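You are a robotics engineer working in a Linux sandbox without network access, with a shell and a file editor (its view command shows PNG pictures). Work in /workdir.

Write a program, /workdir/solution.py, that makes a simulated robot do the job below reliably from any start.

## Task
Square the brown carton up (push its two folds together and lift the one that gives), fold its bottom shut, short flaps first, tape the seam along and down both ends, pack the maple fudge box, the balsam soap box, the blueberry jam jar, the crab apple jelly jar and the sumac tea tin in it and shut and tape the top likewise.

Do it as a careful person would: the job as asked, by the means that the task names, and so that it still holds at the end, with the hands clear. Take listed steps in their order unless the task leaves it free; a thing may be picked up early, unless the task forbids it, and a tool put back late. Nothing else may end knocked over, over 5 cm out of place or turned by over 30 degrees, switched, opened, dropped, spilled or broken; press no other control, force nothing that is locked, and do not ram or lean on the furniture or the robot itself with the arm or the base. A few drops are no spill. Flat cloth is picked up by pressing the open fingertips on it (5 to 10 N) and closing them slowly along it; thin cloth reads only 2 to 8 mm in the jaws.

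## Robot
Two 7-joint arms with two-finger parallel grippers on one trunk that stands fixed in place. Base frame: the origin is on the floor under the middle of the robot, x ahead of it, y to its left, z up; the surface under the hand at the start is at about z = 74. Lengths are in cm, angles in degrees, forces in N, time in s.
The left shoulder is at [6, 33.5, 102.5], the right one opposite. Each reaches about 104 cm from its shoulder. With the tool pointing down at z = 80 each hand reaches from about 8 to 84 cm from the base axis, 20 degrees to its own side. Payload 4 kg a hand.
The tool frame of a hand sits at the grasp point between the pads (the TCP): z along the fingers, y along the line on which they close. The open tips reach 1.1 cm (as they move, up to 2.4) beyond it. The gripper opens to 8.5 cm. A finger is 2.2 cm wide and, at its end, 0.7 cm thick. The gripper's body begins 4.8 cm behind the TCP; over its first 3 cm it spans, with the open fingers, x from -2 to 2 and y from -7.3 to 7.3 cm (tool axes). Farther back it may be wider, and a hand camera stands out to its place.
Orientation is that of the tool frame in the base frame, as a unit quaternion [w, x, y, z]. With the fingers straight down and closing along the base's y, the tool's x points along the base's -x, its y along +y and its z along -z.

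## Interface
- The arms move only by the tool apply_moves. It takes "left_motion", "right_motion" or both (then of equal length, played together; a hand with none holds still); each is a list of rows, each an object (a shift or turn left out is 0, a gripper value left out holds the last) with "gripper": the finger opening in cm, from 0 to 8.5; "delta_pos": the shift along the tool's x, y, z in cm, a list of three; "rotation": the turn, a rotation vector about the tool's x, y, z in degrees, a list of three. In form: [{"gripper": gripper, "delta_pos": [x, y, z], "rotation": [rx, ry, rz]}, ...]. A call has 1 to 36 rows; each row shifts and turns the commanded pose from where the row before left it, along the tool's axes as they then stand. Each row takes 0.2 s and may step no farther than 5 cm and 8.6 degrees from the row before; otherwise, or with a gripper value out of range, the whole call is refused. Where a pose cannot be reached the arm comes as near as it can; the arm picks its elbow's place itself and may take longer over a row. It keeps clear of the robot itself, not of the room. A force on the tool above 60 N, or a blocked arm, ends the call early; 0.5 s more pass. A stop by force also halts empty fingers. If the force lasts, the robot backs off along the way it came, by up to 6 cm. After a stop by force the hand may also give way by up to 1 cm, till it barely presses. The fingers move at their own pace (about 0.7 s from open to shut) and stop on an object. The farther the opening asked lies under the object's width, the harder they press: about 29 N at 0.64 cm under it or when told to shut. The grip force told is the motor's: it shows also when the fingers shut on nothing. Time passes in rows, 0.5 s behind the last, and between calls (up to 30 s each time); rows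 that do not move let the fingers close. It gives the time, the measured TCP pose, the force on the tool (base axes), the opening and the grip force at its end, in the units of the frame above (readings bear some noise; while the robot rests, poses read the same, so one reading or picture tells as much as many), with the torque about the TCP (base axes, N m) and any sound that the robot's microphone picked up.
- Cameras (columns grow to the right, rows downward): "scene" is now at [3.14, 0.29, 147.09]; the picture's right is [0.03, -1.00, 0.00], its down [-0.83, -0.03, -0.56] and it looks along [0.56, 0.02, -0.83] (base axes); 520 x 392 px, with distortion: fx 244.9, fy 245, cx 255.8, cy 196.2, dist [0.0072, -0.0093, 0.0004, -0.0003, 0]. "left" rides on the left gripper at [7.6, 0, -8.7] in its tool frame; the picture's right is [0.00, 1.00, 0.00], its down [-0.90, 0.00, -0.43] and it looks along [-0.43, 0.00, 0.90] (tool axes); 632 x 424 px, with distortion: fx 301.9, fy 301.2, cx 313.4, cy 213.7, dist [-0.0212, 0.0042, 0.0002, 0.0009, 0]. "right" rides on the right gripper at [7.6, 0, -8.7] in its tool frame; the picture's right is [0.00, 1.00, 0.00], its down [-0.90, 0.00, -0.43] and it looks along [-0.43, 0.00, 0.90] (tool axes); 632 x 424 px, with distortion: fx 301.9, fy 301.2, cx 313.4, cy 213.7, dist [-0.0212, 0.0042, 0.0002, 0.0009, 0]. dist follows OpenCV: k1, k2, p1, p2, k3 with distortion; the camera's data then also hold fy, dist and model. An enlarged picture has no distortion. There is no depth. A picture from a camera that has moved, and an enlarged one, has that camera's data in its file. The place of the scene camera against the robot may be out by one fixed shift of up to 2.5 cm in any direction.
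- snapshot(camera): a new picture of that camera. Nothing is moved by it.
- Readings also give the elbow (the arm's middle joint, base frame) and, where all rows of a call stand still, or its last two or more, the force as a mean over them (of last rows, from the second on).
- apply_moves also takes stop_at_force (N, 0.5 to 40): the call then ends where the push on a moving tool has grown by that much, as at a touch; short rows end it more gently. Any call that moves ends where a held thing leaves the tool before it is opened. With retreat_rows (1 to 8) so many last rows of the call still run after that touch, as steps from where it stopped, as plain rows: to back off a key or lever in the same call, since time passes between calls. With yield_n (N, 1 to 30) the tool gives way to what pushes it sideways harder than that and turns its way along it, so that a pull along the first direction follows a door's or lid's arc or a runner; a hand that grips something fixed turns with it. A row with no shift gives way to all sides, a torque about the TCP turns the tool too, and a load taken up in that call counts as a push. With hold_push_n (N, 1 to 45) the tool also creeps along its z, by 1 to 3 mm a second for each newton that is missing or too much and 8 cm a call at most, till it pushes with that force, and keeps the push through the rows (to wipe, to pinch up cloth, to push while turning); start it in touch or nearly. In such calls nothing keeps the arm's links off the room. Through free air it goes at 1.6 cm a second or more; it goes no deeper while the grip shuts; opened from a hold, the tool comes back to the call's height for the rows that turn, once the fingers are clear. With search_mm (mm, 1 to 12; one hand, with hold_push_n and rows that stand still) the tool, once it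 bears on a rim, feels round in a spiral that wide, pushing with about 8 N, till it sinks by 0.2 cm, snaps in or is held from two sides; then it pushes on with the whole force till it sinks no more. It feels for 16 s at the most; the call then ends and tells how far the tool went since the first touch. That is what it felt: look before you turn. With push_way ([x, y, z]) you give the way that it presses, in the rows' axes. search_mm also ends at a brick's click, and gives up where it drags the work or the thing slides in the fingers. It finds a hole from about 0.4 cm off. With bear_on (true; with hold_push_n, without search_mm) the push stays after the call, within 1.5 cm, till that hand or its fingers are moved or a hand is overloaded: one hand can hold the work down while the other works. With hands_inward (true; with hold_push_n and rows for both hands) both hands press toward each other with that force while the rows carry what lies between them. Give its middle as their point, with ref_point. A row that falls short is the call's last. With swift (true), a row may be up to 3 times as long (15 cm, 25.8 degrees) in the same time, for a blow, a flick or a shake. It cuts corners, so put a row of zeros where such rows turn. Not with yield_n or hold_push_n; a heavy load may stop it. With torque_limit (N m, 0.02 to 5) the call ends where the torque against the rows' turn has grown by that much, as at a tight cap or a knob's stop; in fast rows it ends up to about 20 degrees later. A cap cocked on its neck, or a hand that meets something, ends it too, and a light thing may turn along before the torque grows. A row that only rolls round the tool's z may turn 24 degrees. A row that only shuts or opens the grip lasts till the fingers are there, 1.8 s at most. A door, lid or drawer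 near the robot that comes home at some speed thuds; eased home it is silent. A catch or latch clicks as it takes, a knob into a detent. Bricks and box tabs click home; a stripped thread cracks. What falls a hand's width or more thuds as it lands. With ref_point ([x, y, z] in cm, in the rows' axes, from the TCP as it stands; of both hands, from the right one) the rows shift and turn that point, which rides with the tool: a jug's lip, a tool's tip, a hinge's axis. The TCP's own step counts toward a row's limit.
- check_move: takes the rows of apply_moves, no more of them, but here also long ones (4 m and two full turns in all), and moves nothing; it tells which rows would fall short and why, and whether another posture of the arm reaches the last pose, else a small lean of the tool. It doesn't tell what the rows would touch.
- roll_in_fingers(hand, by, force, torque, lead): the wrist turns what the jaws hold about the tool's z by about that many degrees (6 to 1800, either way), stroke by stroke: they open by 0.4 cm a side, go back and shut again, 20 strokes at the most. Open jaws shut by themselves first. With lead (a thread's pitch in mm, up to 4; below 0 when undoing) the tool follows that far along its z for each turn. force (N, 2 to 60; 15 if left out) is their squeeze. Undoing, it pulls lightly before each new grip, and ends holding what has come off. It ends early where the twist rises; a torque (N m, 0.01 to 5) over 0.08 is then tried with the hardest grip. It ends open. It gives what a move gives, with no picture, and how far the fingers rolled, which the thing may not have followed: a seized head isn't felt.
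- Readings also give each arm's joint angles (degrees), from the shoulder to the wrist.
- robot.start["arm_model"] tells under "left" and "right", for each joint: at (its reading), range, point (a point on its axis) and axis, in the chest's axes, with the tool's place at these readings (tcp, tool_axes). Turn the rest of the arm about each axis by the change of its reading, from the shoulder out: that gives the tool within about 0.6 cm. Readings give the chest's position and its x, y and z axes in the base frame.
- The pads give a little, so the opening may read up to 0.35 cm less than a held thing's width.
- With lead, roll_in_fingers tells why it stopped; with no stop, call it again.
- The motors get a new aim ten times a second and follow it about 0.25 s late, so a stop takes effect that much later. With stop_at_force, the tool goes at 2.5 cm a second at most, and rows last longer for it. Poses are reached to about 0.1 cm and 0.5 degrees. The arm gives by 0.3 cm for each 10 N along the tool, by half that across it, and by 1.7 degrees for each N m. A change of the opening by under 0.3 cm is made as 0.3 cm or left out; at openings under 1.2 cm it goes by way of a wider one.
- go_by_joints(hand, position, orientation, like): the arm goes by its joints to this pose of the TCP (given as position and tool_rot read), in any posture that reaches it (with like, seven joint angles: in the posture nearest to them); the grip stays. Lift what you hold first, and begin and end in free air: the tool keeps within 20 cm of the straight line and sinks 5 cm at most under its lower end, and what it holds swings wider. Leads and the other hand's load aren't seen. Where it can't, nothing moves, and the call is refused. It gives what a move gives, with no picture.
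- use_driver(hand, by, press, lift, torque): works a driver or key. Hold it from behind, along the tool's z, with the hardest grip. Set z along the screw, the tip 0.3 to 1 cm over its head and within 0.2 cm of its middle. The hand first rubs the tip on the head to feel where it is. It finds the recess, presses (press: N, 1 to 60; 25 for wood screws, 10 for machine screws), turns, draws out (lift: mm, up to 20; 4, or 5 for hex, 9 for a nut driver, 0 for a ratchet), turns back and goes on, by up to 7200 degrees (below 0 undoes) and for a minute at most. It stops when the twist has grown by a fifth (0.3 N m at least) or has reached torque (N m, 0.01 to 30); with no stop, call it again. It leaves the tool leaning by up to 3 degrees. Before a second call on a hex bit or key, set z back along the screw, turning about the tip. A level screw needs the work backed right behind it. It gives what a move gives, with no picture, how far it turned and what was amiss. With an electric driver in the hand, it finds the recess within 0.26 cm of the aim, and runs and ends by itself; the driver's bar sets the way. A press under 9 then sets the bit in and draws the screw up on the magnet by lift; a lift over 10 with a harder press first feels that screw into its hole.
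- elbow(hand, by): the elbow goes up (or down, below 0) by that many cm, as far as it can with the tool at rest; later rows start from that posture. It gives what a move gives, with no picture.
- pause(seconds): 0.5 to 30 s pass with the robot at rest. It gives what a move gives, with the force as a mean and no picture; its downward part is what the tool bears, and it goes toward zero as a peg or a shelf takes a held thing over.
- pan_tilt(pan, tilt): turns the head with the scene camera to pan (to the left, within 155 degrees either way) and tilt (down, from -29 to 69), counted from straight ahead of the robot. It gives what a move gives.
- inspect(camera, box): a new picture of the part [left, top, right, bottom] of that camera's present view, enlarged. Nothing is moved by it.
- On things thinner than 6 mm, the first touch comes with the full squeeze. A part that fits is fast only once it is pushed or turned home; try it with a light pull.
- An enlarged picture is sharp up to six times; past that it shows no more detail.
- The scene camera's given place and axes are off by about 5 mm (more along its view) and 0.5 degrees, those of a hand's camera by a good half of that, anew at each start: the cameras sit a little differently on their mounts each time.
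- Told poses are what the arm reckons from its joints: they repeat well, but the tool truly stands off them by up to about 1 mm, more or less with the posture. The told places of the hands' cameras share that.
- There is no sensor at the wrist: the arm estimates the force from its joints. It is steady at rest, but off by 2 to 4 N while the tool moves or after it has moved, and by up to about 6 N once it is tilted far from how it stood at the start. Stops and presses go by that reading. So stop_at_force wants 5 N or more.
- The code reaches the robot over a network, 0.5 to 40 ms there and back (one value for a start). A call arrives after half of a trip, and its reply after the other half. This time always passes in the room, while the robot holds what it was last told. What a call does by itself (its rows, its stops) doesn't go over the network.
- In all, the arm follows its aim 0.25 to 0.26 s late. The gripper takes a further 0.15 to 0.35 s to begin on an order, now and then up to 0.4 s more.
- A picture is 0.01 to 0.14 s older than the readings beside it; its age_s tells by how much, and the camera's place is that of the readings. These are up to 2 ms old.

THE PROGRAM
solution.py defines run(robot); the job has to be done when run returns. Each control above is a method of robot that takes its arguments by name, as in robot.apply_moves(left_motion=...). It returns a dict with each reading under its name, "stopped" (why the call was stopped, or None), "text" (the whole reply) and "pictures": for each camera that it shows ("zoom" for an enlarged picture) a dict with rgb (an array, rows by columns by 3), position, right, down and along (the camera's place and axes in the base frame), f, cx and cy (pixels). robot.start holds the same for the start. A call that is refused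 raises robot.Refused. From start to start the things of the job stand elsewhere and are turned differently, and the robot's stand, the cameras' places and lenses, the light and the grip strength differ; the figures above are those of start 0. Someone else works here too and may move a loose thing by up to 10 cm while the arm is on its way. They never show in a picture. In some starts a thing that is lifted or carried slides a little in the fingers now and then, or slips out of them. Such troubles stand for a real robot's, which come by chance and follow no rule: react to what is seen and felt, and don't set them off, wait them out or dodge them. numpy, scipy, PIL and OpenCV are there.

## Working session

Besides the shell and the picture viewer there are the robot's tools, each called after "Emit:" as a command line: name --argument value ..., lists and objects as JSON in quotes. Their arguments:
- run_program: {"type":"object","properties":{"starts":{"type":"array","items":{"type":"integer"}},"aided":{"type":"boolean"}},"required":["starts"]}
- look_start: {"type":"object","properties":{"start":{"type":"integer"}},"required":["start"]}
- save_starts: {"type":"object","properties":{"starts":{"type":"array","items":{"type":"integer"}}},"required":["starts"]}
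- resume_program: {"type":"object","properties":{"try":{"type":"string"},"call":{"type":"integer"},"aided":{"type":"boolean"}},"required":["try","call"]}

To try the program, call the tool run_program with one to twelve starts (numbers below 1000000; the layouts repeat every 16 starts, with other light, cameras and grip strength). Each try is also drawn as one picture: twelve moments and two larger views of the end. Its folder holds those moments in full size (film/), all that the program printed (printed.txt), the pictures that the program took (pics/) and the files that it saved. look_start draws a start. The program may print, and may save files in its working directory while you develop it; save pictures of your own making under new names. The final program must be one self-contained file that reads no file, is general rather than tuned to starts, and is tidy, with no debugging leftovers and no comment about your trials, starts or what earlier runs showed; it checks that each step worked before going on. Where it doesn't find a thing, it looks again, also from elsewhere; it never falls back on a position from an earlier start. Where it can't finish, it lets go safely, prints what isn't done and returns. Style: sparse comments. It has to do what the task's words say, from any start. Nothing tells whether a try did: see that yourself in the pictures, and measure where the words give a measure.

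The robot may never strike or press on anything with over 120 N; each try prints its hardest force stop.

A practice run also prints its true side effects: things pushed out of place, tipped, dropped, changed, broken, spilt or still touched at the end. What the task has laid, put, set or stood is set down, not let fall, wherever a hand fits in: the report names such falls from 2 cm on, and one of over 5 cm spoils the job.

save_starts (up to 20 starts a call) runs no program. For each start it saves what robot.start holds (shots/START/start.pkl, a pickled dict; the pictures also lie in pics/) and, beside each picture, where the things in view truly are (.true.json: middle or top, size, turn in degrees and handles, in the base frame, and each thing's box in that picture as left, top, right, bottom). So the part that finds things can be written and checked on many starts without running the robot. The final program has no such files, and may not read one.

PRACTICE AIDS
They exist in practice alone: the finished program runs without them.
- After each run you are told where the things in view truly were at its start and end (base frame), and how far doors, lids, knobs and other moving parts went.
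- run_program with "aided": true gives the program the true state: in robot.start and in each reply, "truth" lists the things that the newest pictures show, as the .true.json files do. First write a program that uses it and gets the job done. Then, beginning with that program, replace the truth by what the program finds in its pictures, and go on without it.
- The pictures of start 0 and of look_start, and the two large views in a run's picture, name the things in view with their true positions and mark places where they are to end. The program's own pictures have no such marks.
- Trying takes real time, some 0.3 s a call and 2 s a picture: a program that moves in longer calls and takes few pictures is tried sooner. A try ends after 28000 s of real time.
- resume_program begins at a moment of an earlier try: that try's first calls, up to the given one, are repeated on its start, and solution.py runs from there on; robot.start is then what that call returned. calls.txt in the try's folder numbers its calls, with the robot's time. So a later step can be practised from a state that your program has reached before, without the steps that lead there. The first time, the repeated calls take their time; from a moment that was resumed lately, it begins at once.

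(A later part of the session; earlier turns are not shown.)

```bash
cd /workdir && ls && wc -l src/* mock.py
```

```text
all.py
cam.py
crop.py
dbg.py
e.py
e25.py
e26.py
gun.py
h.py
lib.py
lib0.py
mk.sh
mock.py
mont.py
pics
reach1.py
reach2.py
runs
shots
solution.py
src
srs.py
start0
t.py
t1.py
v
vis0.py
## REAL PROGRAM in src/ (a_kin, b_hands, c_eyes, d_job; dev_*.py only for practice); build with ./b.sh; mock.py = offline reach check
work pose ridge (tape reach): x=clip(48,edge+15.5,foot-18); y=-10-1.5(x-46); yaw=19-2.2(x-46)
  201 src/a_kin.py
  202 src/b_hands.py
  609 src/d_job.py
   91 mock.py
 1103 total
```

```bash
cd /workdir && cat src/a_kin.py src/b_hands.py
```

```text
"""Squares up a flat carton, shuts and tapes its bottom, packs five goods, shuts and tapes its top."""
import re

import cv2
import numpy as np
from scipy.spatial.transform import Rotation as Rot

A = np.array
X, Y, UP = np.eye(3)
HANDS = ('left', 'right')
SIDE = {'left': 1, 'right': -1}

TABLE = 74.0
# The carton: inside length and width, the height from flap hinge to flap hinge, the flaps and the card.
LONG, WIDE, TALL, FLAP, CARD = 24.0, 17.0, 10.2, 8.4, 0.33
HALF_LONG, HALF_WIDE = LONG / 2 + CARD, WIDE / 2 + CARD
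ON_FLAPS, ON_BOTTOM = TABLE + FLAP + TALL + 0.1, TABLE + TALL + CARD / 2
# Length, width and height of the goods, in the order of packing.
GOODS = {'maple fudge box': (8.5, 5.0, 3.5), 'balsam soap box': (7.5, 4.8, 2.8), 'sumac tea tin': (5.1, 5.1, 6.2),
         'blueberry jam jar': (4.8, 4.8, 6.0), 'crab apple jelly jar': (4.8, 4.8, 6.0)}
# The tape gun, from the middle of its handle, x toward its nose and z up as it lies.
GUN_LEVEL = TABLE + 2.8
GUN_GRASP, GUN_HUB, GUN_ROLLER = A([4.6, 0, 0]), A([12.29, 2.62, 0]), A([22.94, -3.38, 0])


class Trouble(Exception):
    pass


def sind(a):
    return np.sin(np.radians(a))


def cosd(a):
    return np.cos(np.radians(a))


def norm(v):
    return np.linalg.norm(v, axis=-1)


def unit(v):
    v = A(v, float)
    return v / norm(v)[..., None]


def wrap(a, period=360):
    return (a + period / 2) % period - period / 2


def rot(axis, deg):
    return Rot.from_rotvec(unit(axis) * np.radians(deg)).as_matrix()


def rotvec(R):
    return Rot.from_matrix(R).as_rotvec()


def frame(yaw):
    return A([cosd(yaw), sind(yaw), 0]), A([-sind(yaw), cosd(yaw), 0])


class Spot:
    """Where a thing stands: its middle c, its yaw, and its level axes s (ahead) and l (to the left)."""

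    def __init__(self, c, yaw):
        self.c, self.yaw = A(c, float), float(yaw)
        self.s, self.l = frame(yaw)

    def at(self, s=0, l=0, z=0):
        return self.c + self.s * s + self.l * l + UP * z

    def local(self, p):
        return (A(p) - self.c) @ rot(UP, self.yaw)

    def toward(self, other, t):
        return Spot(self.c + (other.c - self.c) * t, self.yaw + (other.yaw - self.yaw) * t)

    def near(self, other, cm, degrees):
        return norm((self.c - other.c)[:2]) < cm and abs(self.yaw - other.yaw) < degrees


def at_height(p, z):
    return A([p[0], p[1], z])


def tool(z, x):
    """Tool axes with the fingers along z and the camera's side toward x."""
    z = unit(z)
    x = unit(x - z * (x @ z))
    return np.column_stack([x, np.cross(z, x), z])


def leaning(toward, deg):
    """Fingers down, the wrist leaning to the side that the camera is on."""
    return tool(-UP * cosd(deg) - toward * sind(deg), toward)


def tip_reach(gap):
    return 2.38 - 1.25 * (gap / 8.5) ** 2.4


def touching(p, n, R, gap):
    """The pose in which the fingertips rest at p on a surface with the normal n."""
    return p + n * (1.1 * abs(R[:, 0] @ n) + (gap / 2 + 0.7) * abs(R[:, 1] @ n)) - R[:, 2] * tip_reach(gap), R


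def shifted(pose, by):
    return pose[0] + by, pose[1]


def between(a, b, t):
    return a[0] + (b[0] - a[0]) * t, a[1] @ Rot.from_rotvec(rotvec(a[1].T @ b[1]) * t).as_matrix()


def steps(a, b, step, turn):
    n = max(norm(b[0] - a[0]) / step, np.degrees(norm(rotvec(a[1].T @ b[1]))) / turn)
    return max(1, int(np.ceil(n - 1e-6)))


def densify(poses, step=6, turn=14):
    out = [poses[0]]
    for a, b in zip(poses, poses[1:]):
        n = steps(a, b, step, turn)
        out += [between(a, b, (k + 1) / n) for k in range(n)]
    return out


class Arm:
    """Kinematics of one arm in the base frame, for many postures (rows of q, in radians) at once."""

    def __init__(self, start, hand):
        model = start['arm_model'][hand]
        chest, axes = A(start['chest position']), A(start['chest axes']).T
        self.side = SIDE[hand]
        self.at = np.radians(model['at'])
        self.low, self.high = np.radians(model['range']).T
        self.point = A(model['point']) @ axes.T + chest
        self.axis = unit(model['axis']) @ axes.T
        self.tcp = axes @ model['tcp'] + chest
        self.axes = axes @ A(model['tool_axes']).T
        self.cross = [np.cross(np.eye(3), a) for a in self.axis]

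    def forward(self, q):
        R, t = np.tile(np.eye(3), (len(q), 1, 1)), np.zeros((len(q), 3))
        points, axes = np.empty((2, len(q), 7, 3))
        for i, angle in enumerate((q - self.at).T[:, :, None, None]):
            points[:, i], axes[:, i] = R @ self.point[i] + t, R @ self.axis[i]
            K = self.cross[i]
            R = R @ (np.eye(3) + np.sin(angle) * K + (1 - np.cos(angle)) * (K @ K))
            t = points[:, i] - R @ self.point[i]
        return R @ self.tcp + t, R @ self.axes, points, axes

    def solve(self, pose, q, rounds):
        for _ in range(rounds):
            p, R, points, axes = self.forward(q)
            miss = np.hstack([(pose[0] - p) / 30, rotvec(pose[1] @ R.transpose(0, 2, 1))])
            size = norm(miss)
            if size.max() < 4e-3:
                break
            J = np.concatenate([np.cross(axes, p[:, None] - points) / 30, axes], axis=2)
            miss *= np.minimum(1, 0.5 / (size + 1e-9))[:, None]
            gain = np.linalg.solve(J.transpose(0, 2, 1) @ J + 2e-3 * np.eye(6), miss[..., None])
            q = np.clip(q + (J @ gain)[..., 0], self.low, self.high)
        return q, size < 1e-2

    def strain(self, q):
        """Grows near the joints' ends, the table, the robot's middle and a stretched wrist."""
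        _, _, points, _ = self.forward(q)
        room = np.degrees(np.minimum(q - self.low, self.high - q))
        elbow, wrist = points[:, 3], points[:, 5]
        cost = 4 * np.sum(np.maximum(0, 1 - room / [25, 25, 25, 15, 25, 20, 25]) ** 2, axis=1)
        cost += (np.maximum(0, 112 - elbow[:, 2]) / 12) ** 2
        cost += (np.maximum(0, 22 - self.side * elbow[:, 1]) / 12) ** 2
        cost += (np.maximum(0, 22 - norm(wrist[:, :2])) / 5) ** 2
        cost += np.maximum(0, 1 - np.abs(np.degrees(q[:, 5])) / 20) ** 2 * 2
        return cost + 0.05 * (q[:, 2] ** 2 + q[:, 4] ** 2) + 0.5 * (q[:, 1] < 0)

    def follow(self, poses, q):
        """The worst strain on the way through the poses, for each first posture."""
        worst = np.zeros(len(q))
        live = np.arange(len(q))
        for pose in densify(poses):
            q, ok = self.solve(pose, q, 6)
            worst[live[~ok]] = np.inf
            q, live = q[ok], live[ok]
            if not len(q):
                break
            worst[live] = np.maximum(worst[live], self.strain(q))
        return worst

    def postures(self, pose):
        seeds = [[q1, 40, q3, 80, q5, q6, 0] for q1 in (-70, -35, 0, 35, 70) for q3 in (-70, -35, 0, 35, 70)
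                 for q5, q6 in ((0, 70), (80, 60), (-80, 60), (0, -50), (80, -60), (-80, -60))]
        q = np.radians(seeds)
        _, R, _, axes = self.forward(q)
        spin = np.arctan2(np.sum(np.cross(R[..., 0], pose[1][:, 0]) * axes[:, 6], axis=1), R[..., 0] @ pose[1][:, 0])
        q[:, 6] = np.clip(spin, self.low[6], self.high[6])
        q, ok = self.solve(pose, q, 30)
        q = q[ok]
        return q[np.unique(np.round(q / 0.3), axis=0, return_index=True)[1]]


# Balls round a hand: x, y, z in tool axes and the radius.
HAND_BALLS = A([[0, 0, 0.5, 2], [0, 4, -0.3, 1.9], [0, -4, -0.3, 1.9], [0, 4.6, -5, 2.9], [0, -4.6, -5, 2.9],
                [0, 0, -11, 4.2], [8.2, 0, -9.8, 2.6], [4.5, 2, -15, 3.6], [4.5, -2, -15, 3.6],
                [-4.4, 0, -10, 2.3], [0, 0, -19, 4.5], [0, 0, -25, 4.7]])
BALL_RADII = np.r_[HAND_BALLS[:, 3], 5, 4.7, 4.7, 4.7, 6, 5, 5]
POSTS = (((6, 33.5), 107, 6), ((6, -33.5), 107, 6), ((0, 0), 150, 5))


class Hands:
    """Moves the hands through poses (position, axes) in the base frame, round the blocks that stand in the room."""

    def __init__(self, robot):
        self.robot = robot
        self.now = robot.start
        self.arm = {h: Arm(robot.start, h) for h in HANDS}
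        self.aim = {h: self.pose(h) for h in HANDS}
        self.blocks = {}
        self.heard = ''
        self.random = np.random.default_rng(0)

    def pose(self, hand):
        w, x, y, z = self.now[hand + '_tool_rot']
        return A(self.now[hand + '_position']), Rot.from_quat([x, y, z, w]).as_matrix()

    def force(self, hand):
        return A(self.now[hand + '_force'])

    def torque(self, hand):
        return A(self.now[hand + '_torque'])

    def gap(self, hand):
        return self.now[hand + '_finger_gap']

    def squeeze(self, hand):
        return self.now[hand + '_grip_force']

    def joints(self, hand):
        return np.radians(self.now[hand + '_joint angles'])

    def take(self, reply):
        self.now = reply
        self.heard += str(reply.get('heard') or '')

    def settle(self, *hands):
        self.aim.update({h: self.pose(h) for h in hands})

    def move(self, step=3.5, turn=8.0, grip=None, rest=0, laden=False, **options):
        """left and right are a pose or equally long lists of poses. False if the move was cut short."""
        paths = {h: options.pop(h) for h in HANDS if h in options}
        paths = {h: [p] if isinstance(p, tuple) else list(p) for h, p in paths.items()}
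        grip = grip or {}
        dense = {h: [self.aim[h]] for h in HANDS if h in paths or h in grip}
        for i in range(max(map(len, paths.values()), default=0)):
            legs = {h: (dense[h][-1], paths[h][i] if h in paths else dense[h][-1]) for h in dense}
            n = max(steps(a, b, step, turn) for a, b in legs.values())
            for h, (a, b) in legs.items():
                dense[h] += [between(a, b, (k + 1) / n) for k in range(n)]
        todo = {h: poses[1:] + poses[-1:] * rest for h, poses in dense.items()}
        first = next(iter(todo))
        false_alarms = 0
        while todo[first]:
            rows = {}
            for h in todo:
                poses = [self.aim[h]] + todo[h][:36]
                rows[h + '_motion'] = [{'delta_pos': (a[1].T @ (b[0] - a[0])).tolist(),
                                        'rotation': np.degrees(rotvec(a[1].T @ b[1])).tolist()}
                                       for a, b in zip(poses, poses[1:])]
                if h in grip:
                    rows[h + '_motion'][0]['gripper'] = float(grip[h])
            self.take(self.robot.apply_moves(**rows, **options))
            stopped = self.now['stopped']
            if not stopped and not any('out of reach' in key for key in self.now):
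                self.aim.update({h: todo[h][:36][-1] for h in todo})
                todo = {h: todo[h][36:] for h in todo}
                continue
            self.settle(*(HANDS if stopped else todo))
            false_alarms += 1
            if laden or 'left the tool' not in (stopped or '') or false_alarms > 4:
                return False
            # Letting go of what a hand only pressed on counts as losing it: carry on from the row reached.
            row = int(re.search(r'row (\d+)', stopped + ' row 1').group(1)) - 1
            todo = {h: todo[h][min(row, len(todo[h]) - 1):] for h in todo}
            n = max(steps(self.aim[h], todo[h][0], step, turn) for h in todo)
            todo = {h: [between(self.aim[h], todo[h][0], k / n) for k in range(1, n)] + todo[h] for h in todo}
        return True

    def go(self, **how):
        if not self.move(**how):
            raise Trouble('a move was cut short: %s' % (self.now['stopped'] or 'out of reach'))

    def grip(self, **gaps):
        self.move(grip=gaps, rest=1)

    def bear(self, hand, newtons):
        """Presses straight down and keeps pressing. Gives the height of the TCP."""
        way = self.aim[hand][1].T @ -UP
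        self.move(**{hand: self.aim[hand]}, rest=5, hold_push_n=newtons, bear_on=True, push_way=way.tolist())
        self.settle(hand)
        return self.pose(hand)[0][2]

    def lift_off(self, hand, by=2.5):
        self.go(**{hand: shifted(self.pose(hand), UP * by)}, step=0.8)
        self.settle(hand)

    def balls(self, hand, q):
        p, R, points, _ = self.arm[hand].forward(q)
        shoulder, elbow, wrist = points[:, 1], points[:, 3], points[:, 5]
        links = [wrist + (elbow - wrist) * t for t in (0, 0.25, 0.5, 0.75, 1)]
        links += [elbow + (shoulder - elbow) * t for t in (0.25, 0.5)]
        hand_balls = p[:, None] + HAND_BALLS[:, :3] @ R.transpose(0, 2, 1)
        return np.concatenate([hand_balls, np.stack(links, axis=1)], axis=1)

    def clearance(self, hand, q):
        balls = self.balls(hand, q)
        gaps = [balls[..., 2] - TABLE - 6.5]
        for centre, axes, half in self.blocks.values():
            out = np.abs((balls - centre) @ axes) - half
            gaps.append(norm(np.maximum(out, 0)) + np.minimum(out.max(axis=-1), 0))
        for foot, top, radius in POSTS:
            gap = np.hypot(norm(balls[..., :2] - foot), np.maximum(balls[..., 2] - top, 0)) - radius
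            gap[:, -2:] = 99
            gaps.append(gap)
        other = HANDS[1 - HANDS.index(hand)]
        others = self.balls(other, self.joints(other)[None])[0]
        gaps.append((norm(balls[:, :, None] - others) - BALL_RADII).min(axis=-1))
        return (np.min(gaps, axis=0) - BALL_RADII).min(axis=-1)

    def rate(self, hand, poses):
        """The postures at the first pose from which all the poses can be reached, and their costs, best first."""
        arm, now = self.arm[hand], self.joints(hand)[None]
        near, ok = arm.solve(poses[0], now, 30)
        q = np.vstack([near[ok], arm.postures(poses[0])])
        if not len(q):
            return q, np.empty(0)
        cost = arm.follow(poses, q) + 0.06 * np.abs(q - now).sum(axis=1)
        order = np.argsort(cost)[:np.isfinite(cost).sum()]
        return q[order], cost[order]

    def cost(self, hand, poses):
        return min(self.rate(hand, poses)[1], default=np.inf)

    def route(self, hand, goal, direct):
        """Postures to go through by the joints, or None."""
        arm, start = self.arm[hand], self.joints(hand)
        at_start, at_goal = self.clearance(hand, A([start, goal]))
        t = np.linspace(0, 1, 25)

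        def free(a, b, at_a, at_b):
            a, b = np.broadcast_arrays(np.atleast_2d(a), np.atleast_2d(b))
            q = a[:, None] + (b - a)[:, None] * t[:, None]
            wanted = np.minimum(3, np.minimum(at_a - 0.4 + 6 * t, at_b - 0.4 + 6 * (1 - t)))
            return (self.clearance(hand, q.reshape(-1, 7)).reshape(len(q), -1) >= wanted).all(axis=1)

        if direct and free(start, goal, at_start, at_goal)[0]:
            return [goal]
        for spread in (0.15, 0.3, 0.5, 0.8):
            vias = start + (goal - start) * self.random.uniform(0, 1, (120, 1))
            vias = np.clip(vias + self.random.normal(0, spread, vias.shape), arm.low + 0.1, arm.high - 0.1)
            vias = vias[self.clearance(hand, vias) > 4]
            if len(vias):
                vias = vias[free(start, vias, at_start, 9)]
            if len(vias):
                vias = vias[free(vias, goal, 9, at_goal)]
            if len(vias):
                return [vias[np.argmin(norm(vias - start) + norm(vias - goal))], goal]
        return None

    def swing(self, hand, q, pose=None):
        p, R = pose or (part[0] for part in self.arm[hand].forward(q[None])[:2])
        x, y, z, w = Rot.from_matrix(R).as_quat().tolist()
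        self.take(self.robot.go_by_joints(hand=hand, position=p.tolist(), orientation=[w, x, y, z],
                                          like=np.degrees(q).tolist()))
        self.settle(hand)
        if self.now['stopped']:
            raise Trouble('the %s arm met something on its way' % hand)

    def travel(self, hand, poses, gap=None):
        """Takes an empty hand to the first pose, in a posture from which it can go on through the others."""
        if gap is not None and abs(gap - self.gap(hand)) > 0.3:
            self.grip(**{hand: gap})
        goals = self.rate(hand, poses)[0]
        for attempt, goal in enumerate(np.repeat(goals[:4], 2, axis=0)):
            route = self.route(hand, goal, direct=attempt % 2 == 0)
            try:
                for i, b in enumerate(route or []):
                    a = self.joints(hand)
                    n = max(1, int(np.ceil(np.max(np.abs(b - a) / np.radians([50] * 4 + [70, 60, 200])))))
                    for k in range(1, n + 1):
                        self.swing(hand, a + (b - a) * k / n, poses[0] if (i, k) == (len(route) - 1, n) else None)
            except self.robot.Refused:
                continue
            if route:
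                return
        raise Trouble('the %s hand finds no way to its work' % hand)

    def park(self, hand):
        side = SIDE[hand]
        pose = A([33, side * 54, 104.0]), leaning(-X, 0)
        if norm(self.pose(hand)[0] - pose[0]) > 2:
            self.travel(hand, [pose])
```

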